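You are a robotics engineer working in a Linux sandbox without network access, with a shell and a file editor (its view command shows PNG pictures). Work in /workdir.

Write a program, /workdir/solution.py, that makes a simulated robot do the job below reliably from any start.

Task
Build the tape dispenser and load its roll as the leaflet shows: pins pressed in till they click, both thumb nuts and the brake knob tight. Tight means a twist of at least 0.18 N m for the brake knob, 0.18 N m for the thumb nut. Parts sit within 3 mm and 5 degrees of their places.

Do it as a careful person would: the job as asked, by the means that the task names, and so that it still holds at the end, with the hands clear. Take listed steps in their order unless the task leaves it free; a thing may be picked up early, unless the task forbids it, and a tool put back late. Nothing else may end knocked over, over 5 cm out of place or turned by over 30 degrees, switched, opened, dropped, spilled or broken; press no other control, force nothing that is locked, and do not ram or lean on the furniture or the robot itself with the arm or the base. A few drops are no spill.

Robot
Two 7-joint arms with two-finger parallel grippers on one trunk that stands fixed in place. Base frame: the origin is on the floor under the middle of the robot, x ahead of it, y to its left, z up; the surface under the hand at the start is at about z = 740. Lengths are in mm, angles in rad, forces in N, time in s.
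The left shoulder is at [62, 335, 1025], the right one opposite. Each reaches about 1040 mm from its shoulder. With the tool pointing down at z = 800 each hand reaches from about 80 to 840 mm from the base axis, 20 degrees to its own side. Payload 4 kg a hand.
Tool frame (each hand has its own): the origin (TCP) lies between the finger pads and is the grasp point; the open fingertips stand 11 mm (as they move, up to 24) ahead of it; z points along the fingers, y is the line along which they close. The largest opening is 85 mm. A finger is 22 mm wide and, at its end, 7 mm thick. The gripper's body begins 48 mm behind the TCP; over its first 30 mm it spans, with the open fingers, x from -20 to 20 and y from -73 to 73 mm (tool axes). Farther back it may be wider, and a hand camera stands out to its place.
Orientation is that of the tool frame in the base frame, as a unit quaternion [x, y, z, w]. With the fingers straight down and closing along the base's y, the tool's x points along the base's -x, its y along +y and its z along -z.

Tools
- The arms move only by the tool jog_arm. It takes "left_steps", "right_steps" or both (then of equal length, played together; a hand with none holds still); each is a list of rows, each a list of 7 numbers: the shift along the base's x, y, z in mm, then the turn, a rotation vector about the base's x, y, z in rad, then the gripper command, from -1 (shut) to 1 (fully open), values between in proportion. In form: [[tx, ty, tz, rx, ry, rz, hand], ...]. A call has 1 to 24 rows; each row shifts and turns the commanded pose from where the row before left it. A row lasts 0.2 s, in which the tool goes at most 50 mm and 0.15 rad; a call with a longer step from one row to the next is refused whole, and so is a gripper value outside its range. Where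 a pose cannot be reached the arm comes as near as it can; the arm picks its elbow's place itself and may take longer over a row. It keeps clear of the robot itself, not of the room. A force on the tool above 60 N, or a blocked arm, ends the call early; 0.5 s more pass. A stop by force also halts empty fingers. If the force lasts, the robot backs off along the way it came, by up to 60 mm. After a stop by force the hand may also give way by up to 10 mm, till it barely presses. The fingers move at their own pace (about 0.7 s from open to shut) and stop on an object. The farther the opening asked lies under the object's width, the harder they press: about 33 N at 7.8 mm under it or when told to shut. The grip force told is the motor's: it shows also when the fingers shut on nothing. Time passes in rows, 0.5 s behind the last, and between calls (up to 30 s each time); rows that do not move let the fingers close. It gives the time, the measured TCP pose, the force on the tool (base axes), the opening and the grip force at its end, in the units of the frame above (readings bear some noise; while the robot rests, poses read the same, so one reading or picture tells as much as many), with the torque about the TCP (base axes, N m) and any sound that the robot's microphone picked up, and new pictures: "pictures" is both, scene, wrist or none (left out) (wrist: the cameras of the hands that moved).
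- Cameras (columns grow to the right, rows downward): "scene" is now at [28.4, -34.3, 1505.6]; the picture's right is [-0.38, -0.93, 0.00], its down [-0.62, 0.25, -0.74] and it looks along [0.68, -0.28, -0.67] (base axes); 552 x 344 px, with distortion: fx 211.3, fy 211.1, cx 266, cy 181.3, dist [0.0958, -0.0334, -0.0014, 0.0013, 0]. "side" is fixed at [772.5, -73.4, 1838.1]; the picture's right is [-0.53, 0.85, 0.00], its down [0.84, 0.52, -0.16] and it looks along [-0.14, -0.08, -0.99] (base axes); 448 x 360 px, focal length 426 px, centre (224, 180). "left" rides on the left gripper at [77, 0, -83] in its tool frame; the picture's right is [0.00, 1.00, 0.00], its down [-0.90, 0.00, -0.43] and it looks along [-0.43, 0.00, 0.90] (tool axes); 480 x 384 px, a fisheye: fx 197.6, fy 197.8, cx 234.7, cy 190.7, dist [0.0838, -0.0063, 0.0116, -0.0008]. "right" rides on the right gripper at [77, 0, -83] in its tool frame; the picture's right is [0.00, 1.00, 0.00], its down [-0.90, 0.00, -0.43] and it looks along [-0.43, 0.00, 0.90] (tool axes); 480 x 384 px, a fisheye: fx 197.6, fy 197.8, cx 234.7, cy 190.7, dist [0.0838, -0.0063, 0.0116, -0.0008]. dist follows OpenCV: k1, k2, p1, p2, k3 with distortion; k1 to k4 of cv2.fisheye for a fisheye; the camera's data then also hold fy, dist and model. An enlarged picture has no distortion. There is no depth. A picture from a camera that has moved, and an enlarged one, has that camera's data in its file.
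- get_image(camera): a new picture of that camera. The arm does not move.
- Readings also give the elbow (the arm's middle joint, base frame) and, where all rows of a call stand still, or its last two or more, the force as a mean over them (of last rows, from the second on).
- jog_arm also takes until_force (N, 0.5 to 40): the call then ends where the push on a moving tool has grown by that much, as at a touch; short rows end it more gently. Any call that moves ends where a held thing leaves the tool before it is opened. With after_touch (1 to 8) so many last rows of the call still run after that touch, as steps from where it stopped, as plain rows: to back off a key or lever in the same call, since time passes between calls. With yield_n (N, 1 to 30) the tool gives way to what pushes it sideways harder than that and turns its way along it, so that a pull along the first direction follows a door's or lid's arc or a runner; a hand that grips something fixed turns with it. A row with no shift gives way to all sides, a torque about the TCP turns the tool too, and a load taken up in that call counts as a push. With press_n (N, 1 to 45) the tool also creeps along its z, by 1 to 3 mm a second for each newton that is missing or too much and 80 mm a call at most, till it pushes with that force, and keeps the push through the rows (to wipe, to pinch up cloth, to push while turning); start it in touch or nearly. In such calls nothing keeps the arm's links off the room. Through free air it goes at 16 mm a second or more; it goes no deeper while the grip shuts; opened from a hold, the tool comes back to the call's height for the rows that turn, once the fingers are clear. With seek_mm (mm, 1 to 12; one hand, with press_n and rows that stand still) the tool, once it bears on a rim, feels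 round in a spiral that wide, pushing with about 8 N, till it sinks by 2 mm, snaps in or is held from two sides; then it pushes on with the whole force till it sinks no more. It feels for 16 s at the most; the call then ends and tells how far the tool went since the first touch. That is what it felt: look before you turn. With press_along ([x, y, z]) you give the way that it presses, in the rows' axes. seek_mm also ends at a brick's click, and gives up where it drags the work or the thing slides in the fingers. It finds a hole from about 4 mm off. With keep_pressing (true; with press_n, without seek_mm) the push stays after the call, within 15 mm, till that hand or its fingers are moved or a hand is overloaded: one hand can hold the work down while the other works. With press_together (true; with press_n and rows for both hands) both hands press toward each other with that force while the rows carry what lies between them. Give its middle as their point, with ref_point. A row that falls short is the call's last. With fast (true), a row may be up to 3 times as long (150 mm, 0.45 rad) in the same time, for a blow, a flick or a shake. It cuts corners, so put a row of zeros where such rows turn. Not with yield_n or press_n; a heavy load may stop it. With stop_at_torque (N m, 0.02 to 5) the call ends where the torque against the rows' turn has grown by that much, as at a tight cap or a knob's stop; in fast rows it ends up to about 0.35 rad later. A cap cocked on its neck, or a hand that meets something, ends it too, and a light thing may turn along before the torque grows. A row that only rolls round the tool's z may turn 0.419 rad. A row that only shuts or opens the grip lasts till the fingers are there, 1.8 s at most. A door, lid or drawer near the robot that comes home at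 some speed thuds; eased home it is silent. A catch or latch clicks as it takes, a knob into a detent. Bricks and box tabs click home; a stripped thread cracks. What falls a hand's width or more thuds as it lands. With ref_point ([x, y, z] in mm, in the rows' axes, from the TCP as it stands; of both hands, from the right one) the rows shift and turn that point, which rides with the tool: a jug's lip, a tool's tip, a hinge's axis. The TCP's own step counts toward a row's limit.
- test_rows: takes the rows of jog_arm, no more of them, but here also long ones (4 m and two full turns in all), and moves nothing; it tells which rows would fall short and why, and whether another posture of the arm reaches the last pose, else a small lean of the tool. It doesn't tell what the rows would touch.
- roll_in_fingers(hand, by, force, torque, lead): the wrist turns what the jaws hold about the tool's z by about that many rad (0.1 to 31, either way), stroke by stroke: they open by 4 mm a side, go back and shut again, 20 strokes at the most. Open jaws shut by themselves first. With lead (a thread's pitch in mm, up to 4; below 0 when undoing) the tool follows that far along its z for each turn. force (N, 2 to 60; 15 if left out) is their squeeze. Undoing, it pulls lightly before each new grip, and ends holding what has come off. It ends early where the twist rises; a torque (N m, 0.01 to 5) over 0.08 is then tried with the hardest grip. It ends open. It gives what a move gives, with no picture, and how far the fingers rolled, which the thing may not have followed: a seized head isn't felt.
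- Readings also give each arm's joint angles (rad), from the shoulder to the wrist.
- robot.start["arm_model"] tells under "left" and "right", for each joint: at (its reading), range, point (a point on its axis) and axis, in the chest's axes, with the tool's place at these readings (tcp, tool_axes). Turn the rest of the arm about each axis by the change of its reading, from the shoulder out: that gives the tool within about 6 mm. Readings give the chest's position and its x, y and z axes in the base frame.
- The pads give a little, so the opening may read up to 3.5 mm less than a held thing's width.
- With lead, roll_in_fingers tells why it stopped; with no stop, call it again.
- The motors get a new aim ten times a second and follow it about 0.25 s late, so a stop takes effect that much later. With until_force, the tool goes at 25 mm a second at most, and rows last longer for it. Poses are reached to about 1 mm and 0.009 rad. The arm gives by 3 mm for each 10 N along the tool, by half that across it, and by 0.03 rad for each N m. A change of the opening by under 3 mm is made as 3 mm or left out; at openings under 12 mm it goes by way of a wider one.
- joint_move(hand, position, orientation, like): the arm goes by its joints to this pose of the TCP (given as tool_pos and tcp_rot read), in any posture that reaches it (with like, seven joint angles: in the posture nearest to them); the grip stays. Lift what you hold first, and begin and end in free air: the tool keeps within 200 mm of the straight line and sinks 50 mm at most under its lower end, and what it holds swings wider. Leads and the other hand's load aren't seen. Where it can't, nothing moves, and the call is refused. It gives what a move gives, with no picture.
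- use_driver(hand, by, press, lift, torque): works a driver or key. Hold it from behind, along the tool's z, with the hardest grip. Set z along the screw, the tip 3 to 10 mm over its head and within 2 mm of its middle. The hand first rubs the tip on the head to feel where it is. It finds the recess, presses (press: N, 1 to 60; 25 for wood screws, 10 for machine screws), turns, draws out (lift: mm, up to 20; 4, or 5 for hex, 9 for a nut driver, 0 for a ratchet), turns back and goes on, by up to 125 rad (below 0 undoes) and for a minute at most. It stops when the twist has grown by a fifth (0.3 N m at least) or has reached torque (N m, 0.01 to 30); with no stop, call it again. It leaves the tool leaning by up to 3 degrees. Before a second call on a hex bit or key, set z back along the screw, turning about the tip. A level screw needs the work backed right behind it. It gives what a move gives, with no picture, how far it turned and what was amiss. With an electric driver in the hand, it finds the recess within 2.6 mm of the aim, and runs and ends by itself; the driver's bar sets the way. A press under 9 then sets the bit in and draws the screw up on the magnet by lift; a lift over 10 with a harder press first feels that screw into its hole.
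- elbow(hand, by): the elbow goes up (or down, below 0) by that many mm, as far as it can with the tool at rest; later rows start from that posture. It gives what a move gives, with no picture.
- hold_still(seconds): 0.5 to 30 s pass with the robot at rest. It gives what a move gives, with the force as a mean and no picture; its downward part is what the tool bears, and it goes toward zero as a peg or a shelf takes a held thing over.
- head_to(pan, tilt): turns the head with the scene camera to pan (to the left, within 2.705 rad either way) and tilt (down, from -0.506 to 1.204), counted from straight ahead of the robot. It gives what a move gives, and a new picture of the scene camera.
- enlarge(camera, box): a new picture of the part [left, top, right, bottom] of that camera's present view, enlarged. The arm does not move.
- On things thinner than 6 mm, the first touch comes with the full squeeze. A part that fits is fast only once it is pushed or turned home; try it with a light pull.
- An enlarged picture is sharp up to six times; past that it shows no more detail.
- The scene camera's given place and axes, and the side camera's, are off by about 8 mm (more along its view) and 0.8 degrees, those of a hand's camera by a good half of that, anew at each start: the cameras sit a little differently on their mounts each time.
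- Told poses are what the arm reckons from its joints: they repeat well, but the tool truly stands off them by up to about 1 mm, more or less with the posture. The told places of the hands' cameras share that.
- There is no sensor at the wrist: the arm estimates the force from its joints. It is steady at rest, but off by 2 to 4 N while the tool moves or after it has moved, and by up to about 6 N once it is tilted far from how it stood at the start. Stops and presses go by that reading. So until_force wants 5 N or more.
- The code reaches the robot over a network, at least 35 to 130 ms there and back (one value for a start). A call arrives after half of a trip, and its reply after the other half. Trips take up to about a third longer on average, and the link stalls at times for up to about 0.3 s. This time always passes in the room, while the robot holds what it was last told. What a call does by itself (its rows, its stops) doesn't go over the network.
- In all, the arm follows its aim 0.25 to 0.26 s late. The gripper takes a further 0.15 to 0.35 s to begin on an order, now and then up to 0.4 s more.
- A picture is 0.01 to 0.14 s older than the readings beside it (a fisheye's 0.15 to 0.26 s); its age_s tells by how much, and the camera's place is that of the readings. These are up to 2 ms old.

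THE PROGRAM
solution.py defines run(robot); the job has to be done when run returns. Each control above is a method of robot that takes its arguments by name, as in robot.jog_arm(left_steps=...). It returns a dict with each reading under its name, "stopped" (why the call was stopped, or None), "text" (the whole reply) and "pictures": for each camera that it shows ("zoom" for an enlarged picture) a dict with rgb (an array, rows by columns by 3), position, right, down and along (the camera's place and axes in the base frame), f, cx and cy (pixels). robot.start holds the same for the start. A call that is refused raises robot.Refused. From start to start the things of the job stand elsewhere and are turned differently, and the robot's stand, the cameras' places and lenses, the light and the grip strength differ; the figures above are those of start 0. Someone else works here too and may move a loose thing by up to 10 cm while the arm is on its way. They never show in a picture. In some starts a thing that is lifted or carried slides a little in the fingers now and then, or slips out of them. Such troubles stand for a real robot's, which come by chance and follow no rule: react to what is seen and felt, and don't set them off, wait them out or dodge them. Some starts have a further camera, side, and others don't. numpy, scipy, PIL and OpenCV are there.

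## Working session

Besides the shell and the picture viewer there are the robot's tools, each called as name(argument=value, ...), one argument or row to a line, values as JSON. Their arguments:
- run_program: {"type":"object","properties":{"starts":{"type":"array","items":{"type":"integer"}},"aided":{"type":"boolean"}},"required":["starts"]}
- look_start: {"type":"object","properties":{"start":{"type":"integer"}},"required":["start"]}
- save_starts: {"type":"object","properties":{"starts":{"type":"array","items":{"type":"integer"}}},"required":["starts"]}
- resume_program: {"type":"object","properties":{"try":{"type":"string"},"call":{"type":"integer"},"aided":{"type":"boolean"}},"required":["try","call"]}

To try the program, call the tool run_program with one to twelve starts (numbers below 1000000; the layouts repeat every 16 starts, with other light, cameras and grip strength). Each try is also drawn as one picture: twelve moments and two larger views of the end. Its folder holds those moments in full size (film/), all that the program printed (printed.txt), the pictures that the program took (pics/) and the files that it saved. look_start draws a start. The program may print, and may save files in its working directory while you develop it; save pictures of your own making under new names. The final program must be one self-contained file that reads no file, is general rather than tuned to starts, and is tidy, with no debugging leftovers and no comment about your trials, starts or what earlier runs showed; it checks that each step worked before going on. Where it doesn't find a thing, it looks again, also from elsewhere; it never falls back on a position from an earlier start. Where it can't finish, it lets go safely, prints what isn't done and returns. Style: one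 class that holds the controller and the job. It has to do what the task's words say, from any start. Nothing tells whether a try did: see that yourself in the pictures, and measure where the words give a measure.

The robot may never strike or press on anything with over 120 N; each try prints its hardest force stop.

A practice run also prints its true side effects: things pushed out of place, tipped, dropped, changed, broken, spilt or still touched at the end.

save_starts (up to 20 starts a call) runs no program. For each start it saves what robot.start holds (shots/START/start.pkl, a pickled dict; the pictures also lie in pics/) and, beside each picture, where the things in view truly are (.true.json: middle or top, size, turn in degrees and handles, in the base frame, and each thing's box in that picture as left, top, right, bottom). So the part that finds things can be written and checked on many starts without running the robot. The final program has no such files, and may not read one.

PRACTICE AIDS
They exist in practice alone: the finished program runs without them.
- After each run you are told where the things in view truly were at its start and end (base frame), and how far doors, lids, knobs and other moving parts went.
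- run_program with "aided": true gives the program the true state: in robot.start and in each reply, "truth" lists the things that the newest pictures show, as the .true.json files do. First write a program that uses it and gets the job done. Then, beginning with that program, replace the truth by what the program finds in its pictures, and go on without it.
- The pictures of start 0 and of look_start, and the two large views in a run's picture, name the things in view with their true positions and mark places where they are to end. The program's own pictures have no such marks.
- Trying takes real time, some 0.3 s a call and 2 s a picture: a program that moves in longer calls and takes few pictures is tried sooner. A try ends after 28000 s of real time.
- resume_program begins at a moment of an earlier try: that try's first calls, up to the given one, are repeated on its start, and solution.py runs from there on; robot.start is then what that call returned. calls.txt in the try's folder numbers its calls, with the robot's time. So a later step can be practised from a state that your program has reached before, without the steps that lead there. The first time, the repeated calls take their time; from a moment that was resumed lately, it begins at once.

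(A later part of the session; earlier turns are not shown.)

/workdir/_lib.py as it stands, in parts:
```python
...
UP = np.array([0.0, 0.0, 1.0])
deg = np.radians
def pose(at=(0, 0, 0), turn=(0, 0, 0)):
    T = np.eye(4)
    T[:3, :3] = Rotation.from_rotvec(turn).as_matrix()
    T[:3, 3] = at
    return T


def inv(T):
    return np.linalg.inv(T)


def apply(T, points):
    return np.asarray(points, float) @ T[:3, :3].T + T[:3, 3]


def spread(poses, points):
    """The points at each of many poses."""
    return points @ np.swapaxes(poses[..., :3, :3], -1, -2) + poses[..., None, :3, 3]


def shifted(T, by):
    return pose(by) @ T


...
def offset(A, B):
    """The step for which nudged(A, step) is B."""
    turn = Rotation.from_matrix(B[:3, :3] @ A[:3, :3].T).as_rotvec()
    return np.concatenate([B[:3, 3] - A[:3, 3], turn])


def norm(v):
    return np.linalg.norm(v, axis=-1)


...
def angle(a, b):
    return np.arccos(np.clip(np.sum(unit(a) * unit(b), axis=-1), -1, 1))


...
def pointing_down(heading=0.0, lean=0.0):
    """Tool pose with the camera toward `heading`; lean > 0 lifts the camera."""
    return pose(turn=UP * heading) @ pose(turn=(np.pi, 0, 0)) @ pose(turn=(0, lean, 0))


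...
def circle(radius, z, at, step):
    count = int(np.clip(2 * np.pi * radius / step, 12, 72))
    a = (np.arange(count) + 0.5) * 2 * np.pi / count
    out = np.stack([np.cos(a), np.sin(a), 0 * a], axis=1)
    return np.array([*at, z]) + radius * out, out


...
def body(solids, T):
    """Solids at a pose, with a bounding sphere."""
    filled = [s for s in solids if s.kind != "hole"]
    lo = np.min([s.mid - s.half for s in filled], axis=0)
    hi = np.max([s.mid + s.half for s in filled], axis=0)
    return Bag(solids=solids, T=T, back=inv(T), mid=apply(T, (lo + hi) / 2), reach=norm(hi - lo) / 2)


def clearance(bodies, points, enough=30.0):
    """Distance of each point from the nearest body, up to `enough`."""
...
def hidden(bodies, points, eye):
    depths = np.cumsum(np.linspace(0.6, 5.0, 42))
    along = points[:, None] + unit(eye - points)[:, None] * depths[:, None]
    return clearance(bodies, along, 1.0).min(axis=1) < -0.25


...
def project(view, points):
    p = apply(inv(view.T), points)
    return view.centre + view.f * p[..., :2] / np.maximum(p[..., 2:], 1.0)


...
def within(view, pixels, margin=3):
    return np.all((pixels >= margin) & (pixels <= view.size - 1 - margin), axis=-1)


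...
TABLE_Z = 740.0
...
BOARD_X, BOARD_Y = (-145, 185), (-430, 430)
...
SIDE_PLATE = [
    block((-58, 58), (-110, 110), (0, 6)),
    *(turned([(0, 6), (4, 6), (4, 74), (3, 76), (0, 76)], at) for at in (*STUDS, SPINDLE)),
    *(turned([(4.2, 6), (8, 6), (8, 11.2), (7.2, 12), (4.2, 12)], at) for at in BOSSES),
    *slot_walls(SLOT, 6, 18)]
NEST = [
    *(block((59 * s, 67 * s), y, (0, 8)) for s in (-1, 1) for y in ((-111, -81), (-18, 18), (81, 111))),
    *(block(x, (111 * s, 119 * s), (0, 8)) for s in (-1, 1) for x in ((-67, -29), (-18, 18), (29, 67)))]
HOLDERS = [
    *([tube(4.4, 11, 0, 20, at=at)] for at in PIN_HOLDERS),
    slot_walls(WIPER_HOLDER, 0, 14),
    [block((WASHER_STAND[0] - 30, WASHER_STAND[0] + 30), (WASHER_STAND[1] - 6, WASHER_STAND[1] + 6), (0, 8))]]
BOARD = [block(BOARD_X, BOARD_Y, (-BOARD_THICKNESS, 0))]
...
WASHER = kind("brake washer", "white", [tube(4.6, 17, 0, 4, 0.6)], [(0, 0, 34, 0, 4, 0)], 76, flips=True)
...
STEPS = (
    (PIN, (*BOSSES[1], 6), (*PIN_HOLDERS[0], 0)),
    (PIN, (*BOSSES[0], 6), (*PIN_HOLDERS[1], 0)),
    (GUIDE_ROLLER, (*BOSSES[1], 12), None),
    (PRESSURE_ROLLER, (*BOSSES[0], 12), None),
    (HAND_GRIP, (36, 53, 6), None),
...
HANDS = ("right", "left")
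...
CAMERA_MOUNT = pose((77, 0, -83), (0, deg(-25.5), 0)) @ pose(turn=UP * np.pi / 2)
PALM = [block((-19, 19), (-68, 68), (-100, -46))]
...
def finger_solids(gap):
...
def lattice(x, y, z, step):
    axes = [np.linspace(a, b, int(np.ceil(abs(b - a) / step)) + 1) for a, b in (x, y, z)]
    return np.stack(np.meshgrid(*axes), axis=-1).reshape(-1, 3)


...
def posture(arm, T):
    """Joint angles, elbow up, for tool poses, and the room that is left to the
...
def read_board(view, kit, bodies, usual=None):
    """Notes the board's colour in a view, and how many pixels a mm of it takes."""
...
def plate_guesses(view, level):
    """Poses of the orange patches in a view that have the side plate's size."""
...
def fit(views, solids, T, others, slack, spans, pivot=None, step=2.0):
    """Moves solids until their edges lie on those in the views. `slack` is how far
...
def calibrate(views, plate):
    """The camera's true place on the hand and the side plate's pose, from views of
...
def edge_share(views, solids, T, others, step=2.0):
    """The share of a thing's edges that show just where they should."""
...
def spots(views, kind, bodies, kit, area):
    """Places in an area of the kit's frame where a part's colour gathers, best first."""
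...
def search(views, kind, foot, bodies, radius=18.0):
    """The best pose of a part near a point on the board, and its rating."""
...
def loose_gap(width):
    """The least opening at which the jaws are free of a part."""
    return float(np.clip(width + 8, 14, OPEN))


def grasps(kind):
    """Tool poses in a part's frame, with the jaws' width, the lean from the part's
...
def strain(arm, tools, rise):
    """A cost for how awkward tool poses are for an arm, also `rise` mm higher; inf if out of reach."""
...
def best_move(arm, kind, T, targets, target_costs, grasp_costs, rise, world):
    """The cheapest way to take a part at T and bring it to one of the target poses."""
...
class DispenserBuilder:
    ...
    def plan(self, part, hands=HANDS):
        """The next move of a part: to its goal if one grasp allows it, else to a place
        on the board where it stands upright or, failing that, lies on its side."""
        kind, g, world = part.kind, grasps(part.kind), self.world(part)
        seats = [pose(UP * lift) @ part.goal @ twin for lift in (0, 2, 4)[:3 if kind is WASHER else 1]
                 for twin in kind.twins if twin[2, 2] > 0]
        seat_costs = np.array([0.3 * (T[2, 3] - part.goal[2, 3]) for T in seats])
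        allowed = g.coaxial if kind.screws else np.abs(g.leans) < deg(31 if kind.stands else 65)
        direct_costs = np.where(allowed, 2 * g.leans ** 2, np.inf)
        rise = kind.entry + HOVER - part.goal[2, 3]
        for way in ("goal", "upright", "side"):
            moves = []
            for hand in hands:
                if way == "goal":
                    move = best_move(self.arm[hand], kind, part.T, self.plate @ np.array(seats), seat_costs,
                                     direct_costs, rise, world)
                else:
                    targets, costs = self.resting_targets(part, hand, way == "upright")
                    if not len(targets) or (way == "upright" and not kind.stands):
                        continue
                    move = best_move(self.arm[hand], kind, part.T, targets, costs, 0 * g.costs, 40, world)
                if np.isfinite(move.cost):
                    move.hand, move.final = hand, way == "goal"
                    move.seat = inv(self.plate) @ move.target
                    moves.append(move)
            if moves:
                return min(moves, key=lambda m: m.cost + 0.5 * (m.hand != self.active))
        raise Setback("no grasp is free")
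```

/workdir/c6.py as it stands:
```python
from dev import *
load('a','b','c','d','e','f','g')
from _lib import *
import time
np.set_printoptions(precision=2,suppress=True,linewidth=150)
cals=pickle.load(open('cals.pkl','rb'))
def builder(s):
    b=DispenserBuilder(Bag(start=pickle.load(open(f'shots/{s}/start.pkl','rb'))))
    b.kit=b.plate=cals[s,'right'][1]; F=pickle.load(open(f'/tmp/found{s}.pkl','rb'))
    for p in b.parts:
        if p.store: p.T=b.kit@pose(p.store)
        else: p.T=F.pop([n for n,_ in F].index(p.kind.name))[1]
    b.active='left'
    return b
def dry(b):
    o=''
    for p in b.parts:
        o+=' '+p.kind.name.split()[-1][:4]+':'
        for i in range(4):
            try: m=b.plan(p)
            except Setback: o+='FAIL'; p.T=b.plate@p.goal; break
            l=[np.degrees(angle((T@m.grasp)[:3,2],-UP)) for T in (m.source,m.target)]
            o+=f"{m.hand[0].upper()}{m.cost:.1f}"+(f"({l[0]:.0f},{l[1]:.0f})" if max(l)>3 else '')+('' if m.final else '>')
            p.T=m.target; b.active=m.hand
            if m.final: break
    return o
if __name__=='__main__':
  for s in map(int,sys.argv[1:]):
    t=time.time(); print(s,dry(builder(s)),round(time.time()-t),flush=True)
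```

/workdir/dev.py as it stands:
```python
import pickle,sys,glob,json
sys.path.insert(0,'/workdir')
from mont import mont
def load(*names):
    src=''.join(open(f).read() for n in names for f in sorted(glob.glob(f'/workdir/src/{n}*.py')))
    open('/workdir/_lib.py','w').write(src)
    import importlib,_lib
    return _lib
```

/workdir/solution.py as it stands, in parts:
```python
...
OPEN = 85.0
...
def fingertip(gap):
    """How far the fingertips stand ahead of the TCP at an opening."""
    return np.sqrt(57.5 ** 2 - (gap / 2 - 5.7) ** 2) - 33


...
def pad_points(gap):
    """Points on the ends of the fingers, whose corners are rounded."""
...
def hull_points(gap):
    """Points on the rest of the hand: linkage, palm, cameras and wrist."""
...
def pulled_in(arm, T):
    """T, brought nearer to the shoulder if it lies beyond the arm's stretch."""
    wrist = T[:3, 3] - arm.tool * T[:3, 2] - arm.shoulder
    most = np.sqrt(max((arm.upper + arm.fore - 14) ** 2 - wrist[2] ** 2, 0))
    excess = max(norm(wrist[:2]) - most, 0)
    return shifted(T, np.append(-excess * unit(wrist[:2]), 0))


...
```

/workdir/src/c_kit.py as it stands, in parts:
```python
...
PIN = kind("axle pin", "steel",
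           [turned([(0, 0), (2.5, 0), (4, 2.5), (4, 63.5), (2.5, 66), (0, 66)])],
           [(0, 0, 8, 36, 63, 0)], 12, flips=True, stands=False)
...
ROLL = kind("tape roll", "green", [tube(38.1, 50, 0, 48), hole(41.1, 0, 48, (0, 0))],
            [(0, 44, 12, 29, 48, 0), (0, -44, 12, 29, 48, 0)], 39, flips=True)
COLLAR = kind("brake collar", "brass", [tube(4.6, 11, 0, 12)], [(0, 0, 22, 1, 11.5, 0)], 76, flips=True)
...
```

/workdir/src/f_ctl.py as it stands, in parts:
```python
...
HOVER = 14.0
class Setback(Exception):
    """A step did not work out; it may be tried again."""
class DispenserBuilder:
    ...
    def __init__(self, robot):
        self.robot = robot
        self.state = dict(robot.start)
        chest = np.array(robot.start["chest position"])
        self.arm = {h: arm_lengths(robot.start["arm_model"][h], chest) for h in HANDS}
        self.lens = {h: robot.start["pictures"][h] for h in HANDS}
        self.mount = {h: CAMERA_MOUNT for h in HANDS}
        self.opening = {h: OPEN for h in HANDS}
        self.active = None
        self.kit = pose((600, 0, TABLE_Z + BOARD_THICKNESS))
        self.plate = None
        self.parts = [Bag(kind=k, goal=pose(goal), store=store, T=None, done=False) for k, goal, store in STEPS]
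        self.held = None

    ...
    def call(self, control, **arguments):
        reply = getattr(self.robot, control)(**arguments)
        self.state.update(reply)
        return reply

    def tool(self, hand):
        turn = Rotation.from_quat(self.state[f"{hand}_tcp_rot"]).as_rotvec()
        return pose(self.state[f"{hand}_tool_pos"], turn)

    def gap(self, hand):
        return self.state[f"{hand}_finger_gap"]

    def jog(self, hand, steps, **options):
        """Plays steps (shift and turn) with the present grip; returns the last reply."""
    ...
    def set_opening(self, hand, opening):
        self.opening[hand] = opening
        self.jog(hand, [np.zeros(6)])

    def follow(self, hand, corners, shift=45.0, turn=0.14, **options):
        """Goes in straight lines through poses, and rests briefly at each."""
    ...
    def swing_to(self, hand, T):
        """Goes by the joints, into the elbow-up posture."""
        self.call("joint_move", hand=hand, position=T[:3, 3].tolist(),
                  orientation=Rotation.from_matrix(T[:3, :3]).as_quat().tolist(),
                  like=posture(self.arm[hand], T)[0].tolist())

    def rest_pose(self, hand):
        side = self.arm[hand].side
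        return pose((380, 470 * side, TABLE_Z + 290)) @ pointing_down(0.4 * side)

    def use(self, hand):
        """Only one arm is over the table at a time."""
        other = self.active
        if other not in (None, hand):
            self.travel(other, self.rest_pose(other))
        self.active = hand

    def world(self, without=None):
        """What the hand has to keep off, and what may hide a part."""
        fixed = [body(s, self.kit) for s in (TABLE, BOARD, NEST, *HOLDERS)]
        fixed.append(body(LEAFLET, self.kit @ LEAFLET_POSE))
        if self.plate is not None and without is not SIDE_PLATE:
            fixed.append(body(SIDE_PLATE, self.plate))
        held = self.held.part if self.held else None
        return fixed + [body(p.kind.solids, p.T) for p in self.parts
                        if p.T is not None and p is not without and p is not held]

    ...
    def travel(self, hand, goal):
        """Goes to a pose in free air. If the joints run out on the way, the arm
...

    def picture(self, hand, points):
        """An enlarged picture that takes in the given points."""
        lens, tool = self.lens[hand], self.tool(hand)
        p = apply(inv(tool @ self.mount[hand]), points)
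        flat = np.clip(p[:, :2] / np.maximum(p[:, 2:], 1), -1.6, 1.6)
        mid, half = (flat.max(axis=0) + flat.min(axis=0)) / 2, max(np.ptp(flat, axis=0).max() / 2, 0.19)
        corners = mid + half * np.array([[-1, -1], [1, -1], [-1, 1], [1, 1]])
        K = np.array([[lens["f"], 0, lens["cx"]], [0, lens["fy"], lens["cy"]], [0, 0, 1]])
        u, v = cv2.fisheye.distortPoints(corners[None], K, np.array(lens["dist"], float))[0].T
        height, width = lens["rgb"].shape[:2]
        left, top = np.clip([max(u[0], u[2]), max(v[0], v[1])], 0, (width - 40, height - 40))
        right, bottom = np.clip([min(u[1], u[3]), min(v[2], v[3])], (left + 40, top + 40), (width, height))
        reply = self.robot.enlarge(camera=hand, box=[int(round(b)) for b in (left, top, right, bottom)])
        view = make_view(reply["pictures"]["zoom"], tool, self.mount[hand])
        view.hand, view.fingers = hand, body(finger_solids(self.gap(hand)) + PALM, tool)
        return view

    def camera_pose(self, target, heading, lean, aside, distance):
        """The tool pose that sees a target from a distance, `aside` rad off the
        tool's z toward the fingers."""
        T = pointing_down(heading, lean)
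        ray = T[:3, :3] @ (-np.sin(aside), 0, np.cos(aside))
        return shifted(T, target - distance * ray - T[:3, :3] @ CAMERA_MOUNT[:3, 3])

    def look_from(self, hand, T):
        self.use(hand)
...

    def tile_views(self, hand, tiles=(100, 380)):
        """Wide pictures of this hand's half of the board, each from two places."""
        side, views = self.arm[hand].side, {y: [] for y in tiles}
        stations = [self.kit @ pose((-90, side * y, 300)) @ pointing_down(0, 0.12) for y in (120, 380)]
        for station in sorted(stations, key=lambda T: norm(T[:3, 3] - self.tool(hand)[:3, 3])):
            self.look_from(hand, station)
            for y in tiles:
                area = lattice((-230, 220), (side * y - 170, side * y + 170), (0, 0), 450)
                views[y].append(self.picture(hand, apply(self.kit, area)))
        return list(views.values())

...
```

```bash
cd /workdir && cat > src/g_job.py <<'E'

    # ---- finding -----------------------------------------------------------

    def find_plate(self):
        for hand, y in (("right", -60), ("left", 120), ("right", -260), ("left", 320)):
            self.look_from(hand, pose((500, y, TABLE_Z + 310)) @ pointing_down(0, 0.12))
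            view = self.picture(hand, lattice((380, 820), (y - 330, y + 330), (TABLE_Z, TABLE_Z), 700))
            for guess in plate_guesses(view, self.kit[2, 3]):
                guess = fit([view], SIDE_PLATE + NEST, guess, [], np.array([5, 5, 5, 0.01, 0.01, 0.03]), (6, 4, 3))
                if guess[0, 3] < 780 and edge_share([view], SIDE_PLATE + NEST, guess, []) > 0.4:
                    self.kit = self.plate = pose((*guess[:2, 3], self.kit[2, 3]), UP * offset(np.eye(4), guess)[5])
                    return
        raise Setback("the side plate was not found")

    def learn_hand(self, hand):
        """Finds where this hand's camera sits, and where the kit is by this arm's reckoning."""
        for turn in (0, 0.2, -0.2):
            views = self.plate_views(hand, turn)
            mount, plate = calibrate(views, self.plate)
            if edge_share(views, SIDE_PLATE, plate, [body(NEST, plate)]) > 0.62:
                self.mount[hand], self.kit, self.plate = mount, plate, plate
                tiles = self.tile_views(hand)
                self.kit = fit(tiles, BOARD + NEST + sum(HOLDERS, []), plate, [body(SIDE_PLATE, plate)],
                               np.array([1, 1, 0.3, 1e-4, 1e-4, 0.005]), (3, 2, 1), pivot=plate, step=5.0)
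                return tiles
        raise Setback(f"the {hand} camera could not be lined up")

    def survey(self, views, area=((-250, 230), (-540, 540))):
        """Looks in wide views for every loose part whose place is not known."""
        for part in sorted(self.parts, key=lambda p: -np.sort(np.ptp(p.kind.skin, axis=0))[1:].prod()):
            if part.T is None:
                world, best = self.world(), 0.42
                for foot in spots(views, part.kind, world, self.kit, area)[:4]:
                    if any(norm(foot - seen) < 25 for seen in part.mistaken):
                        continue
                    good = [v for v in views if within(v, project(v, foot + UP * 20), 12)]
                    nearest = min(good or views, key=lambda v: norm(v.T[:3, 3] - foot))
                    T, score = search([v for v in good if v.hand == nearest.hand][:3], part.kind, foot, world)
                    if score > best:
                        part.T, best = T, score
                    if best > 0.62:
                        break

    def look_for(self, part):
        """Looks for a part that is not where it was thought: round that place, then all over."""
        if part.last_seen is not None:
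            hand, middle = self.active, np.append(part.last_seen[:2], self.kit[2, 3])
            area = lattice((-160, 160), (-160, 160), (0, 0), 400) + middle
            views = [self.look_from(hand, T) or self.picture(hand, area) for T in self.stations(hand, middle, 330)]
            x, y, _ = apply(inv(self.kit), middle)
            self.survey(views, ((x - 160, x + 160), (y - 160, y + 160)))
        for ahead in (-150, -30):
            for hand in sorted(HANDS, key=lambda h: h != self.active):
                if part.T is None:
                    self.survey(self.tile_views(hand, ahead))
        if part.T is None:
            part.mistaken.clear()
            raise Setback("it was not found")

    def lose(self, part, place):
        part.T, part.seat, part.last_seen = None, None, place

    def inspect(self, part, hand):
        """Measures a loose part from close by, with the hand that is to take it."""
        self.use(hand)
        kind, world = part.kind, self.world(part)
        mid = apply(part.T, kind.mid)
        area = lattice(*[(-kind.reach - 14, kind.reach + 14)] * 2, (0, 0), 400) + mid
        views = [self.look_from(hand, T) or self.picture(hand, area)
                 for T in self.stations(hand, mid, 150 + 1.3 * kind.reach, part)]
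        foot = np.append(mid[:2], self.kit[2, 3])
        if part.store is not None and norm(offset(part.T, self.kit @ part.store)[:3]) < 6:
            slack = (2, 2, 0.5, 0.002, 0.002, 0.002) if kind is WASHER else (1, 1, 0.5, 0.015, 0.015, 0.03)
            T = fit(views, kind.solids, self.kit @ part.store, world, np.array(slack), (3, 2, 1, 0.5), self.kit @ part.store)
            share = edge_share(views, kind.solids, T, world)
            self.note("stored", kind.name, offset(self.kit @ part.store, T), share)
            if share > 0.45:
                part.T = T
                return
        T, score = search(views, kind, foot, world, 12.0)
        self.note("inspected", kind.name, offset(part.T, T)[:3] if T is not None else None, score,
                  np.degrees(angle(T[:3, 2], UP)) if T is not None else None)
        if score < 0.52:
            part.mistaken.append(foot)
            self.lose(part, foot)
            raise Setback("it is not where it was seen")
        part.T = T

    # ---- planning ----------------------------------------------------------

    def resting_places(self, part, hand, upright):
        """Poses in which a hand can leave a part clear on the board, with their costs."""
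        kind, world = part.kind, [b for b in self.world(part) if b.reach < 300]
        radius = np.abs(kind.skin[:, :2]).max()
        places = apply(self.kit, lattice((BOARD_X[0] + radius + 12, BOARD_X[1] - 60), (-370, 370), (0, 0), 15))
        room = clearance(world, places + UP * 6, 200.0) - radius
        tools = np.array([pose(p + UP * 60) @ pointing_down() for p in places])
        reach = {h: posture(self.arm[h], tools)[1] > 0.15 for h in HANDS}
        costs = (0.0015 * norm(places - (self.plate @ part.goal)[:3, 3]) + 0.02 * np.maximum(70 - room, 0)
                 + 0.5 * ~reach[hand] + 0.8 * ~(reach["left"] & reach["right"]))
        chosen = []
        for i in np.argsort(costs):
            if room[i] > 14 and len(chosen) < 8 and all(norm(places[i] - places[j]) > 55 for j in chosen):
                chosen.append(i)
        faces = [np.eye(4)] if upright else [
            pose(UP * np.abs(kind.skin[:, 0]).max(), (0, s * np.pi / 2, 0)) @ pose(-kind.mid) for s in (-1, 1)]
        faces = [pose(turn=UP * a) @ face for a in np.arange(12) * np.pi / 6 for face in faces]
        targets = np.array([shifted(face, places[i]) for i in chosen for face in faces]).reshape(-1, 4, 4)
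        clear = clearance(world, spread(targets, kind.skin), 12.0).min(axis=1) > 9
        return targets[clear], np.repeat(costs[chosen], len(faces))[clear]

    def seats(self, part):
        """The poses, in the plate's frame, in which a part may be let go at its goal, with their costs."""
        lifts = (0, 2, 4) if part.kind is WASHER else (0,)
        seats = np.array([pose(UP * lift) @ part.goal @ twin for lift in lifts
                          for twin in part.kind.twins if twin[2, 2] > 0])
        return seats, 0.3 * (seats[:, 2, 3] - part.goal[2, 3])

    def move_to_goal(self, part, T, hand):
        kind, g = part.kind, grasps(part.kind)
        seats, costs = self.seats(part)
        allowed = g.coaxial if kind.screws else np.abs(g.leans) < deg(31 if kind.stands else 65)
        move = best_move(self.arm[hand], kind, T, self.plate @ seats, costs, np.where(allowed, 2 * g.leans ** 2, np.inf),
                         kind.entry + HOVER - part.goal[2, 3], self.world(part))
        move.final = True
        return move

    def move_to_board(self, part, T, hand, upright):
        """A move to a resting place from which the part can be taken further."""
        targets, costs = self.resting_places(part, hand, upright)
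        for _ in range(4):
            if not len(targets):
                break
            move = best_move(self.arm[hand], part.kind, T, targets, costs, 0 * grasps(part.kind).costs, 40,
                             self.world(part))
            move.final = False
            if np.isinf(move.cost) or self.plan(part, move.target, 1 if upright else 2):
                return move
            keep = norm(targets[:, :3, 3] - move.target[:3, 3]) > 30
            keep |= angle(targets[:, :3, 1], move.target[:3, 1]) > (4 if part.kind.round and upright else 1)
            targets, costs = targets[keep], costs[keep]
        return Bag(cost=np.inf)

    def plan(self, part, T, most=3):
        """The next move of a part that lies at T, of `most` moves: to its goal if one grasp allows
        it, else to a place where it stands upright or, failing that, lies on its side."""
        ways = (lambda hand: self.move_to_goal(part, T, hand),
                lambda hand: self.move_to_board(part, T, hand, part.kind.stands),
                lambda hand: self.move_to_board(part, T, hand, False))
        for way in ways[:most]:
            moves = {hand: way(hand) for hand in HANDS}
            hand = min(HANDS, key=lambda h: moves[h].cost + 0.6 * (h != self.active))
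            if np.isfinite(moves[hand].cost):
                moves[hand].hand, moves[hand].seat = hand, inv(self.plate) @ moves[hand].target
                return moves[hand]
        return None
E
python - <<'E'
s=open('/workdir/c6.py').read()
s=s.replace("""            try: m=b.plan(p)
            except Setback: o+='FAIL'; p.T=b.plate@p.goal; break""","""            m=b.plan(p,p.T)
            if m is None: o+='FAIL'; p.T=b.plate@p.goal; break""").replace("if p.store: p.T=b.kit@pose(p.store)","if p.store is not None: p.T=b.kit@p.store")
open('/workdir/c6.py','w').write(s)
s=open('/workdir/src/f_ctl.py').read()
s=s.replace("""        self.parts = [Bag(kind=k, goal=pose(goal), store=store, T=None, done=False) for k, goal, store in STEPS]
""","""        self.reckoning = {}
        self.board_colour = {}
        self.parts = [Bag(kind=k, goal=pose(goal), store=store and pose(store), T=None, seat=None, done=False,
                          last_seen=None, mistaken=[]) for k, goal, store in STEPS]
""")
s=s.replace('''        """Only one arm is over the table at a time."""
        other = self.active
        if other not in (None, hand):
            self.travel(other, self.rest_pose(other))
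        self.active = hand
''','''        """Only one arm is over the table at a time, and places are by its own reckoning."""
        other = self.active
        if other not in (None, hand):
            self.travel(other, self.rest_pose(other))
            self.reckoning[other] = self.kit, self.plate
            self.kit, self.plate = self.reckoning.get(hand, self.reckoning[other])
        self.active = hand
''')
s=s.replace('''        return fixed + [body(p.kind.solids, p.T) for p in self.parts
''','''        return fixed + [body(p.kind.solids, p.T if p.seat is None else self.plate @ p.seat) for p in self.parts
''')
s=s.replace('''        view.hand, view.fingers = hand, body(finger_solids(self.gap(hand)) + PALM, tool)
''','''        view.hand, view.fingers = hand, body(finger_solids(self.gap(hand)) + PALM, tool)
        read_board(view, self.kit, self.world(), self.board_colour.get(hand))
        self.board_colour[hand] = view.board
''')
a=s.index('    def tile_views'); 
s=s[:a]+'''    def stations(self, hand, target, distance, part=None):
        """Two tool poses that see a target from well different sides, with nothing in the way."""
        arm, world = self.arm[hand], self.world(part)
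        bearing = np.arctan2(*(target - arm.shoulder)[1::-1])
        tools = np.array([self.camera_pose(target, bearing + heading, lean, aside, distance * farther)
                          for heading in np.arange(-1.5, 1.6, 0.5) for lean in (0, 0.3, 0.6, 0.9)
                          for aside in (0.0, 0.2, 0.4) for farther in (1, 1.35)])
        eyes = (tools @ CAMERA_MOUNT)[:, :3, 3]
        ring = circle(12, 0, (0, 0), 20)[0] + target
        blocked = np.array([hidden([b for b in world if b.reach < 300], ring, eye).mean() for eye in eyes])
        slant = angle(eyes - target, UP)
        costs = (0.5 * strain(arm, tools, 0) + 3 * blocked + norm(eyes - target) / distance
                 + 4 * (slant - 0.5) ** 2 + 0.5 * np.maximum(30 - self.room(hand, tools, self.world()), 0))
        pairs = costs[:, None] + costs + 6 * np.maximum(0.8 - angle(eyes[:, None] - target, eyes - target), 0)
        pair = tools[list(np.unravel_index(pairs.argmin(), pairs.shape))]
        return sorted(pair, key=lambda T: norm(offset(self.tool(hand), T) * (1, 1, 1, 200, 200, 200)))

    def tile_views(self, hand, ahead=-90):
        """Wide pictures of this hand's half of the board, each from two places."""
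        side, views = self.arm[hand].side, []
        stations = [self.kit @ pose((ahead, side * y, 300)) @ pointing_down(0, 0.12) for y in (120, 380)]
        for station in sorted(stations, key=lambda T: norm(T[:3, 3] - self.tool(hand)[:3, 3])):
            self.look_from(hand, station)
            for y in (100, 380):
                area = lattice((-230, 220), (side * y - 170, side * y + 170), (0, 0), 450)
                views.append(self.picture(hand, apply(self.kit, area)))
        return views

    def plate_views(self, hand, turn):
        """The side plate from several heights and sides."""
        target, arm = apply(self.plate, (0, 0, 20)), self.arm[hand]
        bearing = np.arctan2(*(target - arm.shoulder)[1::-1]) + turn
        views = []
        for heading, lean, aside, far in ((-1.5, 0, 0.3, 250), (-1.0, 0.45, 0, 270), (0, 0.1, 0.1, 360),
                                          (0, 0.55, -0.05, 280), (1.5, 0, 0.3, 250)):
            self.look_from(hand, self.camera_pose(target, bearing + heading, lean, aside, far))
            views.append(self.picture(hand, apply(self.plate, lattice((-70, 70), (-122, 122), (0, 0), 300))))
        return views
'''
open('/workdir/src/f_ctl.py','w').write(s)
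E
export OMP_NUM_THREADS=1 OPENBLAS_NUM_THREADS=1; python c6.py 0 1 6 > /tmp/o1 2>&1 & sleep 3; cd /workdir; python c6.py 11 12 9 > /tmp/o2 2>&1; wait; cat /tmp/o1 /tmp/o2
```

```text
0  pin:L0.1(7,7) pin:L0.0 roll:L0.3(7,7) roll:R0.0 grip:R0.9(22,23) wipe:R0.2(7,7) plat:L1.3(7,8)>L2.1(8,7) nut:R0.5 nut:R0.5 wash:R2.2(7,7) hub:R0.0 roll:R0.2 coll:R2.0(15,15) knob:R0.1 15
1  pin:L0.0 pin:L0.0 roll:L0.1 roll:L0.0 grip:L4.4(68,22) wipe:L0.0 plat:L0.3(10,8) nut:R0.5 nut:R0.5 wash:R1.9 hub:R0.1(6,8) roll:R0.2 coll:R1.2 knob:R0.2 15
6  pin:L0.0 pin:L0.0 roll:L2.0(23,68)>L0.1 roll:L0.0 grip:L0.5(14,0) wipe:L0.0 plat:L0.4 nut:R0.7>L0.9 nut:R1.2 wash:R1.9 hub:R0.1(6,8) roll:R0.3(13,0) coll:R1.1 knob:R0.6(7,8)>R0.2 21
11  pin:L0.0 pin:L0.0 roll:L0.5(15,15) roll:L0.6(23,22) grip:L0.5(7,7) wipe:L0.0 plat:L0.9(9,8) nut:R1.0>L0.5 nut:L3.4(60,30)>L2.5(37,52)>R0.6 wash:R2.2(7,7) hub:R0.0 roll:R0.7(15,15) coll:R1.1 knob:R1.2(8,8)>R0.2 39
12  pin:L0.0 pin:L0.0 roll:L0.1 roll:L0.1(8,7) grip:L0.6(12,0) wipe:L0.0 plat:L0.4 nut:L2.5(45,37)>L0.5 nut:R0.5 wash:R1.9 hub:R0.0 roll:R0.2 coll:R5.0(67,23) knob:R0.2 19
9  pin:L0.0 pin:L0.0 roll:L0.3(8,7) roll:L0.3(15,15) grip:L0.6(13,0) wipe:L0.0 plat:L0.6(7,7) nut:R0.5 nut:R2.0(12,30)>R0.5 wash:R1.9 hub:R0.0 roll:R0.2 coll:R1.1 knob:R0.2 17
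```

```bash
cd /workdir && cat > src/h_act.py <<'E'

    # ---- taking and letting go ---------------------------------------------

    def check_hold(self):
        held = self.held
        if held and self.gap(held.hand) < max(held.width - 5, 0.35 * held.width):
            self.held = None
            self.lose(held.part, self.tool(held.hand)[:3, 3])
            raise Setback("it left the fingers")

    def glide(self, hand, T, way, stops):
        """Nears T along `way`, halting at the given distances from it. Each leg takes out
        what the last one missed by. False if something is in the way."""
        for left in stops:
            step = offset(self.tool(hand), shifted(T, -left * way))
            rows = int(max(norm(step[:3]) / 5, norm(step[3:]) / 0.03)) + 1
            if self.jog(hand, [step / rows] * rows + [np.zeros(6)], until_force=12)["stopped"]:
                self.check_hold()
                return False
            self.note("   glide", left, offset(shifted(T, -left * way), self.tool(hand)) * (1, 1, 1, 1e3, 1e3, 1e3))  #dev
        return True

    def widest_opening(self, tool, width, world):
        for extra in (20, 14):
            gap = min(width + extra, OPEN)
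            if clearance(world, apply(tool, np.vstack([pad_points(gap), hull_points(gap)]))).min() > 2.5:
                return gap
        return loose_gap(width)

    def standoff(self, kind, T, tool):
        """How far the tool has to go back for its fingertips to be well clear of a part."""
        own = apply(inv(tool) @ T, kind.skin)
        return fingertip(20) - own[np.abs(own[:, 0]) < 15, 2].min() + 18

    def pick(self, part, move):
        hand, kind, world = move.hand, part.kind, self.world(part)
        tool = move.source @ move.grasp
        back = self.standoff(kind, move.source, tool)
        self.opening[hand] = self.widest_opening(tool, move.width, world)
        self.look_from(hand, shifted(tool, -back * tool[:3, 2]))
        view = self.picture(hand, apply(move.source, kind.skin), 10)
        T = fit([view], kind.solids, move.source, world, np.array([0.6, 0.6, 0.3, 0.004, 0.004, 0.01]), (2, 1, 0.5))
        share = edge_share([view], kind.solids, T, world)
        self.note("  hover", offset(move.source, T), share)  #dev
        if share < 0.4:
            raise Setback("it has moved")
        tool = T @ move.grasp
        if not self.glide(hand, tool, tool[:3, 2], (back - 10, back - 16, 3, 0)):
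            raise Setback("the fingers met something")
        miss = offset(np.eye(4), inv(tool) @ self.tool(hand)) * (1, 0, 1, 0, 1, 0)
        self.set_opening(hand, 0)
        self.note("  shut", self.gap(hand), move.width, miss)  #dev
        if not move.width - 4.5 < self.gap(hand) < move.width + 2.5:
            self.set_opening(hand, min(max(self.gap(hand), move.width) + 10, OPEN))
            raise Setback("the fingers did not get it")
        self.held = Bag(hand=hand, part=part, width=move.width, move=move,
                        T=inv(move.grasp @ pose(miss[:3], miss[3:])))
        self.jog(hand, [(0, 0, rise, 0, 0, 0) for rise in (3, 6, 10, 16)])
        self.check_hold()

    def measure_hold(self, view):
        """Finds how the part sits in the fingers, in which it may have slid or swung."""
        held, world = self.held, self.world()
        kind, pads = held.part.kind, view.tool @ pose((0, 0, fingertip(held.width) - 8))
        T = fit([view], kind.solids, view.tool @ held.T, world, np.array([0.5, 0.3, 0.8, 0.006, 0.02, 0.006]),
                (2, 1, 0.5), pads)
        share = edge_share([view], kind.solids, T, world)
        self.note("  in hand", offset(held.T, inv(view.tool) @ T) * (1, 1, 1, 57, 57, 57), share)  #dev
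        held.T = inv(view.tool) @ T

    def tool_for(self, T, lift=0.0):
        """The tool pose that has the held part `lift` mm over a pose."""
        return shifted(T, UP * lift) @ inv(self.held.T)

    def held_pose(self):
        return self.tool(self.held.hand) @ self.held.T

    def lower(self, T, force):
        """Lowers the held part toward a pose till it bears; tells how high over it the part is."""
        drop = self.held_pose()[2, 3] - T[2, 3] + 3
        fine = int(np.clip(drop, 1, 7))
        coarse = int((drop - fine) / 5) + 1
        rows = [(drop - fine) / coarse] * coarse + [1] * fine + [0]
        self.jog(self.held.hand, [(0, 0, -row, 0, 0, 0) for row in rows], until_force=force)
        self.check_hold()
        self.note("  lowered", offset(T, self.held_pose()) * (1, 1, 1, 57, 57, 57), self.state[f"{self.held.hand}_force"])  #dev
        return self.held_pose()[2, 3] - T[2, 3]

    def release(self):
        """Opens the fingers and draws them back."""
        held, T = self.held, self.held_pose()
        self.held, held.part.T = None, T
        self.set_opening(held.hand, loose_gap(held.width))
        self.draw_back(held.hand, self.standoff(held.part.kind, T, self.tool(held.hand)) + 8)

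    def draw_back(self, hand, distance):
        tool = self.tool(hand)
        self.follow(hand, [pulled_in(self.arm[hand], shifted(tool, -distance * tool[:3, 2]))], shift=12.0)

    def set_down(self, target):
        """Leaves the held part on the board."""
        hand, kind = self.held.hand, self.held.part.kind
        self.travel(hand, self.tool_for(target, HOVER + 8))
        self.measure_hold(self.picture(hand, apply(self.held_pose(), kind.skin), 10))
        self.glide(hand, self.tool_for(target), -UP, (10, 5))
        self.lower(target, 6)
        self.release()

    # ---- fitting -----------------------------------------------------------

    def line_up(self, seat, lift):
        """Brings the held part over its place, measures both, and nears the place."""
        hand, kind = self.held.hand, self.held.part.kind
        self.travel(hand, self.tool_for(self.plate @ seat, lift + HOVER))
        self.jog(hand, [np.zeros(6)])
        points = np.vstack([apply(self.held_pose(), kind.skin), apply(self.plate @ seat, [UP * (lift - 10)])])
        close = self.picture(hand, points, 8)
        wide = self.picture(hand, apply(self.plate, lattice((-60, 60), (-110, 110), (0, 70), 300)))
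        self.measure_hold(close)
        others = [body(kind.solids, self.held_pose()), *self.world(SIDE_PLATE)]
        plate = fit([close, wide], SIDE_PLATE, self.plate, others, np.array([0.7, 0.7, 0.3, 5e-4, 5e-4, 0.005]),
                    (2, 1, 0.5), self.plate @ seat)
        self.note("  plate", offset(self.plate @ seat, plate @ seat) * (1, 1, 1, 57, 57, 57), edge_share([close, wide], SIDE_PLATE, plate, others))  #dev
        self.plate = plate
        return self.glide(hand, self.tool_for(plate @ seat, lift), -UP, (10, 7, 4.5, 2))

    def press(self, force):
        hand = self.held.hand
        reply = self.jog(hand, [np.zeros(6)] * 6, press_n=force, press_along=[0, 0, -1])
        self.check_hold()
        return reply

    def screw_on(self, part):
        hand = self.held.hand
        for _ in range(3):
            reply = self.call("roll_in_fingers", hand=hand, by=31, force=25, torque=0.3, lead=1.25)
            self.note("  rolled", offset(self.plate @ self.held.move.seat, self.held_pose())[:3], self.gap(hand))  #dev
            if "twist" in reply["text"]:
                break

    def put_on(self, part):
        hand, kind, seat = self.held.hand, part.kind, self.held.move.seat
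        lift = kind.entry - seat[2, 3]
        for attempt in range(4):
            self.line_up(seat, lift)
            height = self.lower(self.plate @ seat, 10)
            if kind.screws or height < lift - 3:
                break
            self.jog(hand, [(0, 0, 5, 0, 0, 0)] * 2)
        else:
            raise Setback("it did not go on")
        if kind is PIN:
            self.press(40)
            self.note("  pressed", offset(self.plate @ seat, self.held_pose())[:3])  #dev
        if kind.screws:
            self.screw_on(part)
        self.release()
        part.seat = part.goal if kind.round else seat
        self.sits_right(part)

    def sits_right(self, part):
        kind, hand, T = part.kind, self.active, self.plate @ part.seat
        self.jog(hand, [np.zeros(6)])
        view, world = self.picture(hand, apply(T, kind.skin), 12), self.world(part)
        seen = fit([view], kind.solids, T, world, np.array([0.4, 0.4, 3, 0.01, 0.01, 0.01]), (3, 2, 1, 0.5))
        self.note("  sits", offset(T, seen) * (1, 1, 1, 57, 57, 57), edge_share([view], kind.solids, seen, world))  #dev

    # ---- the job -----------------------------------------------------------

    def next_move(self, part):
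        """Finds a part, measures it with the hand that is to take it, and plans its move."""
        if part.T is None:
            self.look_for(part)
        move = self.plan(part, part.T)
        hand = move.hand if move else min(HANDS, key=lambda h: norm(self.arm[h].shoulder - part.T[:3, 3]))
        for _ in range(2):
            self.inspect(part, hand)
            move = self.plan(part, part.T)
            if move is None:
                raise Setback("no grasp is free")
            if move.hand == hand:
                break
            hand = move.hand
        self.use(move.hand)
        self.note("  move", move.hand, move.final, move.cost, np.degrees(angle(move.grasp[:3, 2], -UP)), move.grasp[:3, 3])  #dev
        return move

    def install(self, part):
        for _ in range(8):
            try:
                move = self.next_move(part)
                self.pick(part, move)
                if move.final:
                    self.put_on(part)
                    return True
                self.set_down(move.target)
            except Setback as why:
                print(f"{part.kind.name}: {why}")
                if self.held:
                    return False
                self.draw_back(self.active, 50)
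        return False

    def prepare(self):
        for hand in HANDS:
            self.swing_to(hand, self.rest_pose(hand))
        self.find_plate()
        views = sum((self.learn_hand(hand) for hand in HANDS), [])
        for part in self.parts:
            if part.store is not None:
                part.T = self.kit @ part.store
        self.survey(views)

    def build(self):
        self.prepare()
        for part in self.parts:
            self.snapshot(part)  #dev
            part.done = self.install(part)
            if not part.done:
                break
        self.travel(self.active, self.rest_pose(self.active))
E
python - <<'E'
import re
s=open('/workdir/src/f_ctl.py').read()
s=s.replace('''    def picture(self, hand, points):
        """An enlarged picture that takes in the given points."""''','''    def picture(self, hand, points, margin=0.0):
        """An enlarged picture that takes in the given points, and `margin` mm around them."""''')
s=s.replace('''        mid, half = (flat.max(axis=0) + flat.min(axis=0)) / 2, max(np.ptp(flat, axis=0).max() / 2, 0.19)
''','''        mid = (flat.max(axis=0) + flat.min(axis=0)) / 2
        half = max(np.ptp(flat, axis=0).max() / 2 + margin / max(p[:, 2].mean(), 50), 0.19)
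''')
s=s.replace('''        self.board_colour[hand] = view.board
''','''        self.board_colour[hand] = view.board
        self.keep(view)  #dev
''')
open('/workdir/src/f_ctl.py','w').write(s)
s=open('/workdir/src/g_job.py').read()
s=s.replace('''offset(self.kit @ part.store, T), share)''','''offset(self.kit @ part.store, T), share)  #dev''')
s=s.replace('''if T is not None else None, score,
                  np.degrees(angle(T[:3, 2], UP)) if T is not None else None)''','''if T is not None else None, score, np.degrees(angle(T[:3, 2], UP)) if T is not None else None)  #dev''')
open('/workdir/src/g_job.py','w').write(s)
s=open('/workdir/src/c_kit.py').read()
s=s.replace("[(0, 44, 12, 29, 48, 0), (0, -44, 12, 29, 48, 0)]","[(0, 43.4, 13, 29, 48, 0), (0, -43.4, 13, 29, 48, 0)]")
open('/workdir/src/c_kit.py','w').write(s)
E
cat > devtail.py <<'E'


# ---- dev ----
import pickle, os, time as _time
np.set_printoptions(precision=2,suppress=True,linewidth=200)
LOG=open('notes.txt','w')
def say(*a): print(*[round(float(x),2) if isinstance(x,(float,np.floating)) else x for x in a],file=LOG,flush=True)
class Recorder:
    def __init__(s,robot,n=0):
        s._r=robot; s.start=robot.start; s.Refused=robot.Refused; s.n=n; s.f=open('log.pkl','wb'); s._dump('start',{},robot.start)
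    def _dump(s,name,k,r):
        r=dict(r)
        if 'pictures' in r: r['pictures']={c:{**p,'rgb':cv2.imencode('.png',np.asarray(p['rgb'],np.uint8))[1]} for c,p in r['pictures'].items()}
        pickle.dump((name,k,r),s.f); s.f.flush()
    def __getattr__(s,name):
        def f(**k):
            try: r=getattr(s._r,name)(**k)
            except s.Refused as e:
                say('  ! refused',name,e); s._dump(name,k,{'refused':str(e)}); raise
            s.n+=1; s._dump(name,k,r)
            ex=[l for l in r['text'].split('\n') if not l.startswith(('left_','right_','chest','head pan','time:')) and 'joints allow' not in l and 'of its own' not in l]
            if ex and name!='enlarge': say(f'  [{s.n}] {name} t={r.get("time")}',' | '.join(ex)[:420])
            return r
        return f
KINDS={k.name:k for k,_,_ in STEPS}
class Dev(DispenserBuilder):
    def note(s,*a): say(*a)
    def keep(s,view):
        rec=dict(n=s.robot.n,rgb=cv2.imencode('.png',view.rgb.astype(np.uint8))[1],f=view.f,cx=view.centre[0]+.5,cy=view.centre[1]+.5,tool=view.tool,hand=view.hand,
            mount=s.mount[view.hand],gap=s.gap(view.hand),board=view.board,scale=view.scale,kit=s.kit,plate=s.plate,
            parts=[(p.kind.name,p.T if p.seat is None else s.plate@p.seat) for p in s.parts],held=s.held and (s.parts.index(s.held.part),s.held.T,s.held.width))
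        with open('views.pkl','ab') as f: pickle.dump(rec,f)
    def snapshot(s,part):
        i=[p is part for p in s.parts].index(True)
        say(f'== step {i} {part.kind.name} call {s.robot.n} t={s.state["time"]} cpu={_time.process_time():.0f}')
        d={k:v for k,v in vars(s).items() if k not in('robot','parts')}; d['state']={k:v for k,v in s.state.items() if k!='pictures'}
        d['parts']=[{**vars(p),'kind':p.kind.name} for p in s.parts]; d['n']=s.robot.n
        pickle.dump(d,open(f'snap{i}.pkl','wb'))
def run(robot):
    try:
        if RESUME:
            d=pickle.load(open(RESUME,'rb')); b=Dev.__new__(Dev); n=d.pop('n'); vars(b).update(d); b.robot=Recorder(robot,n)
            b.parts=[Bag(**{**p,'kind':KINDS[p['kind']]}) for p in d['parts']]
            b.prepare=lambda:None
        else: b=Dev(Recorder(robot))
        if UPTO is not None:
            inst=b.install
            b.install=lambda p: inst(p) if [q is p for q in b.parts].index(True)<UPTO else False
        b.build()
    except Exception:
        import traceback; say(traceback.format_exc()); raise
E
cat > mk.sh <<'E'
#!/bin/bash
# mk.sh [snapshot] [upto]
cd /workdir
cat src/[a-h]_*.py devtail.py > solution.py
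echo "RESUME=${1:+'/workdir/$1'}${1:-None}" | sed "s|'$1\$|'|; s|^RESUME=$|RESUME=None|" > /dev/null
if [ -n "$1" ] && [ "$1" != "-" ]; then echo "RESUME='/workdir/$1'" >> solution.py; else echo "RESUME=None" >> solution.py; fi
echo "UPTO=${2:-None}" >> solution.py
python -m py_compile solution.py
E
chmod +x mk.sh; sed -i '/^echo "RESUME=${1:+/d' mk.sh
python - <<'E'
s=open('/workdir/src/h_act.py').read()
s=s.replace('''        for part in self.parts:
            self.snapshot(part)  #dev
''','''        for part in [p for p in self.parts if not p.done]:
            self.snapshot(part)  #dev
''')
open('/workdir/src/h_act.py','w').write(s)
s=open('/workdir/devtail.py').read()
s=s.replace("s.parts.index(s.held.part)","[p is s.held.part for p in s.parts].index(True)")
open('/workdir/devtail.py','w').write(s)
E
./mk.sh - 4
```

```text
(no output)
```

run_program(
  starts=[3],
  aided=true,
)

```text
start 3: the program crashed; ended at 83 s after 52 calls; force stops 0; side effects: none; picture: runs/009_start3/film.png
truly, at the start (base frame, mm): brake washer middle [730.0, -295.0, 762.0], turned -90.0 degrees; roll hub middle [762.0, -522.0, 774.0], turned -93.0 degrees; new tape roll middle [481.0, -472.0, 776.0], turned -45.0 degrees; brake collar middle [506.0, -370.0, 758.0], turned 153.0 degrees; pressure roller middle [625.0, 90.0, 774.0], turned -105.0 degrees; guide roller middle [663.0, 133.0, 774.0], turned 61.0 degrees; tape wiper middle [510.0, 235.0, 777.0], turned -90.0 degrees; hand grip middle [732.0, 255.0, 778.0], turned -134.0 degrees; cheek plate middle [459.0, -47.0, 762.0], turned 55.0 degrees; brake knob middle [670.0, -264.0, 761.0], turned -112.0 degrees; axle pin middle [510.0, 105.0, 785.0], turned -90.0 degrees; thumb nut middle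 [687.0, -425.0, 759.0], turned 83.0 degrees; axle pin middle [510.0, 165.0, 785.0], turned -90.0 degrees; thumb nut middle [666.0, -477.0, 759.0], turned 156.0 degrees; side plate middle [600.0, -95.0, 790.0], turned -90.0 degrees; tape dispenser kit board middle [620.0, -95.0, 756.0], turned -90.0 degrees
truly, at the end (base frame, mm): brake washer middle [730.0, -295.0, 762.0], turned -90.0 degrees; roll hub middle [762.0, -522.0, 774.0], turned -93.0 degrees; new tape roll middle [481.0, -472.0, 776.0], turned -45.0 degrees; brake collar middle [506.0, -370.0, 758.0], turned 153.0 degrees; pressure roller middle [625.0, 90.0, 774.0], turned -105.0 degrees; guide roller middle [663.0, 133.0, 774.0], turned 61.0 degrees; tape wiper middle [510.0, 235.0, 777.0], turned -90.0 degrees; hand grip middle [732.0, 255.0, 778.0], turned -134.0 degrees; cheek plate middle [459.0, -47.0, 762.0], turned 55.0 degrees; brake knob middle [670.0, -264.0, 761.0], turned -112.0 degrees; axle pin middle [510.0, 105.0, 785.0], turned -90.0 degrees; thumb nut middle [687.0, -425.0, 759.0], turned 83.0 degrees; axle pin middle [510.0, 165.0, 785.0], turned -90.0 degrees; thumb nut middle [666.0, -477.0, 759.0], turned 156.0 degrees
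Traceback (most recent call last):
  File "solution.py", line 1556, in run
    b.build()
    ~~~~~~~^^
  File "solution.py", line 1503, in build
    self.snapshot(part)  #dev
    ~~~~~~~~~~~~~^^^^^^
  File "solution.py", line 1545, in snapshot
    pickle.dump(d,open(f'snap{i}.pkl','wb'))
    ~~~~~~~~~~~^^^^^^^^^^^^^^^^^^^^^^^^^^^^^
AttributeError: Can't get local object 'run.<locals>.<lambda>'
```

```bash
cd /workdir && python - <<'E'
s=open('devtail.py').read()
s=s.replace("if k not in('robot','parts')}","if k not in('robot','parts','install','prepare')}")
s=s.replace("    except Exception:\n        import traceback; say(traceback.format_exc()); raise","    except Exception:\n        import traceback; say(traceback.format_exc()); print(traceback.format_exc()[-700:])")
open('devtail.py','w').write(s)
E
./mk.sh - 4
```

```text
(no output)
```

run_program(
  starts=[3],
  aided=true,
)

```text
start 3: the program ran to its end; ended at 261 s after 167 calls; force stops 0; side effects: none; picture: runs/010_start3/film.png
truly, at the start (base frame, mm): brake washer middle [730.0, -295.0, 762.0], turned -90.0 degrees; roll hub middle [762.0, -522.0, 774.0], turned -93.0 degrees; new tape roll middle [481.0, -472.0, 776.0], turned -45.0 degrees; brake collar middle [506.0, -370.0, 758.0], turned 153.0 degrees; pressure roller middle [625.0, 90.0, 774.0], turned -105.0 degrees; guide roller middle [663.0, 133.0, 774.0], turned 61.0 degrees; tape wiper middle [510.0, 235.0, 777.0], turned -90.0 degrees; hand grip middle [732.0, 255.0, 778.0], turned -134.0 degrees; cheek plate middle [459.0, -47.0, 762.0], turned 55.0 degrees; brake knob middle [670.0, -264.0, 761.0], turned -112.0 degrees; axle pin middle [510.0, 105.0, 785.0], turned -90.0 degrees; thumb nut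 middle [687.0, -425.0, 759.0], turned 83.0 degrees; axle pin middle [510.0, 165.0, 785.0], turned -90.0 degrees; thumb nut middle [666.0, -477.0, 759.0], turned 156.0 degrees; side plate middle [600.0, -95.0, 790.0], turned -90.0 degrees; tape dispenser kit board middle [620.0, -95.0, 756.0], turned -90.0 degrees
truly, at the end (base frame, mm): brake washer middle [730.0, -295.0, 762.0], turned -90.0 degrees; roll hub middle [762.0, -522.0, 774.0], turned -93.0 degrees; new tape roll middle [481.0, -472.0, 776.0], turned -45.0 degrees; brake collar middle [506.0, -370.0, 758.0], turned 153.0 degrees; pressure roller middle [487.0, 34.0, 766.0], turned -137.0 degrees; guide roller middle [557.0, -37.0, 768.0], turned -106.0 degrees; tape wiper middle [510.0, 235.0, 777.0], turned -90.0 degrees; hand grip middle [732.0, 255.0, 778.0], turned -134.0 degrees; cheek plate middle [459.0, -47.0, 762.0], turned 55.0 degrees; brake knob middle [670.0, -264.0, 761.0], turned -112.0 degrees; axle pin middle [562.0, -67.0, 787.0], turned -105.0 degrees; thumb nut middle [687.0, -425.0, 759.0], turned 83.0 degrees; axle pin middle [563.0, -19.0, 787.0], turned -104.0 degrees; thumb nut middle [666.0, -477.0, 759.0], turned 156.0 degrees
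```

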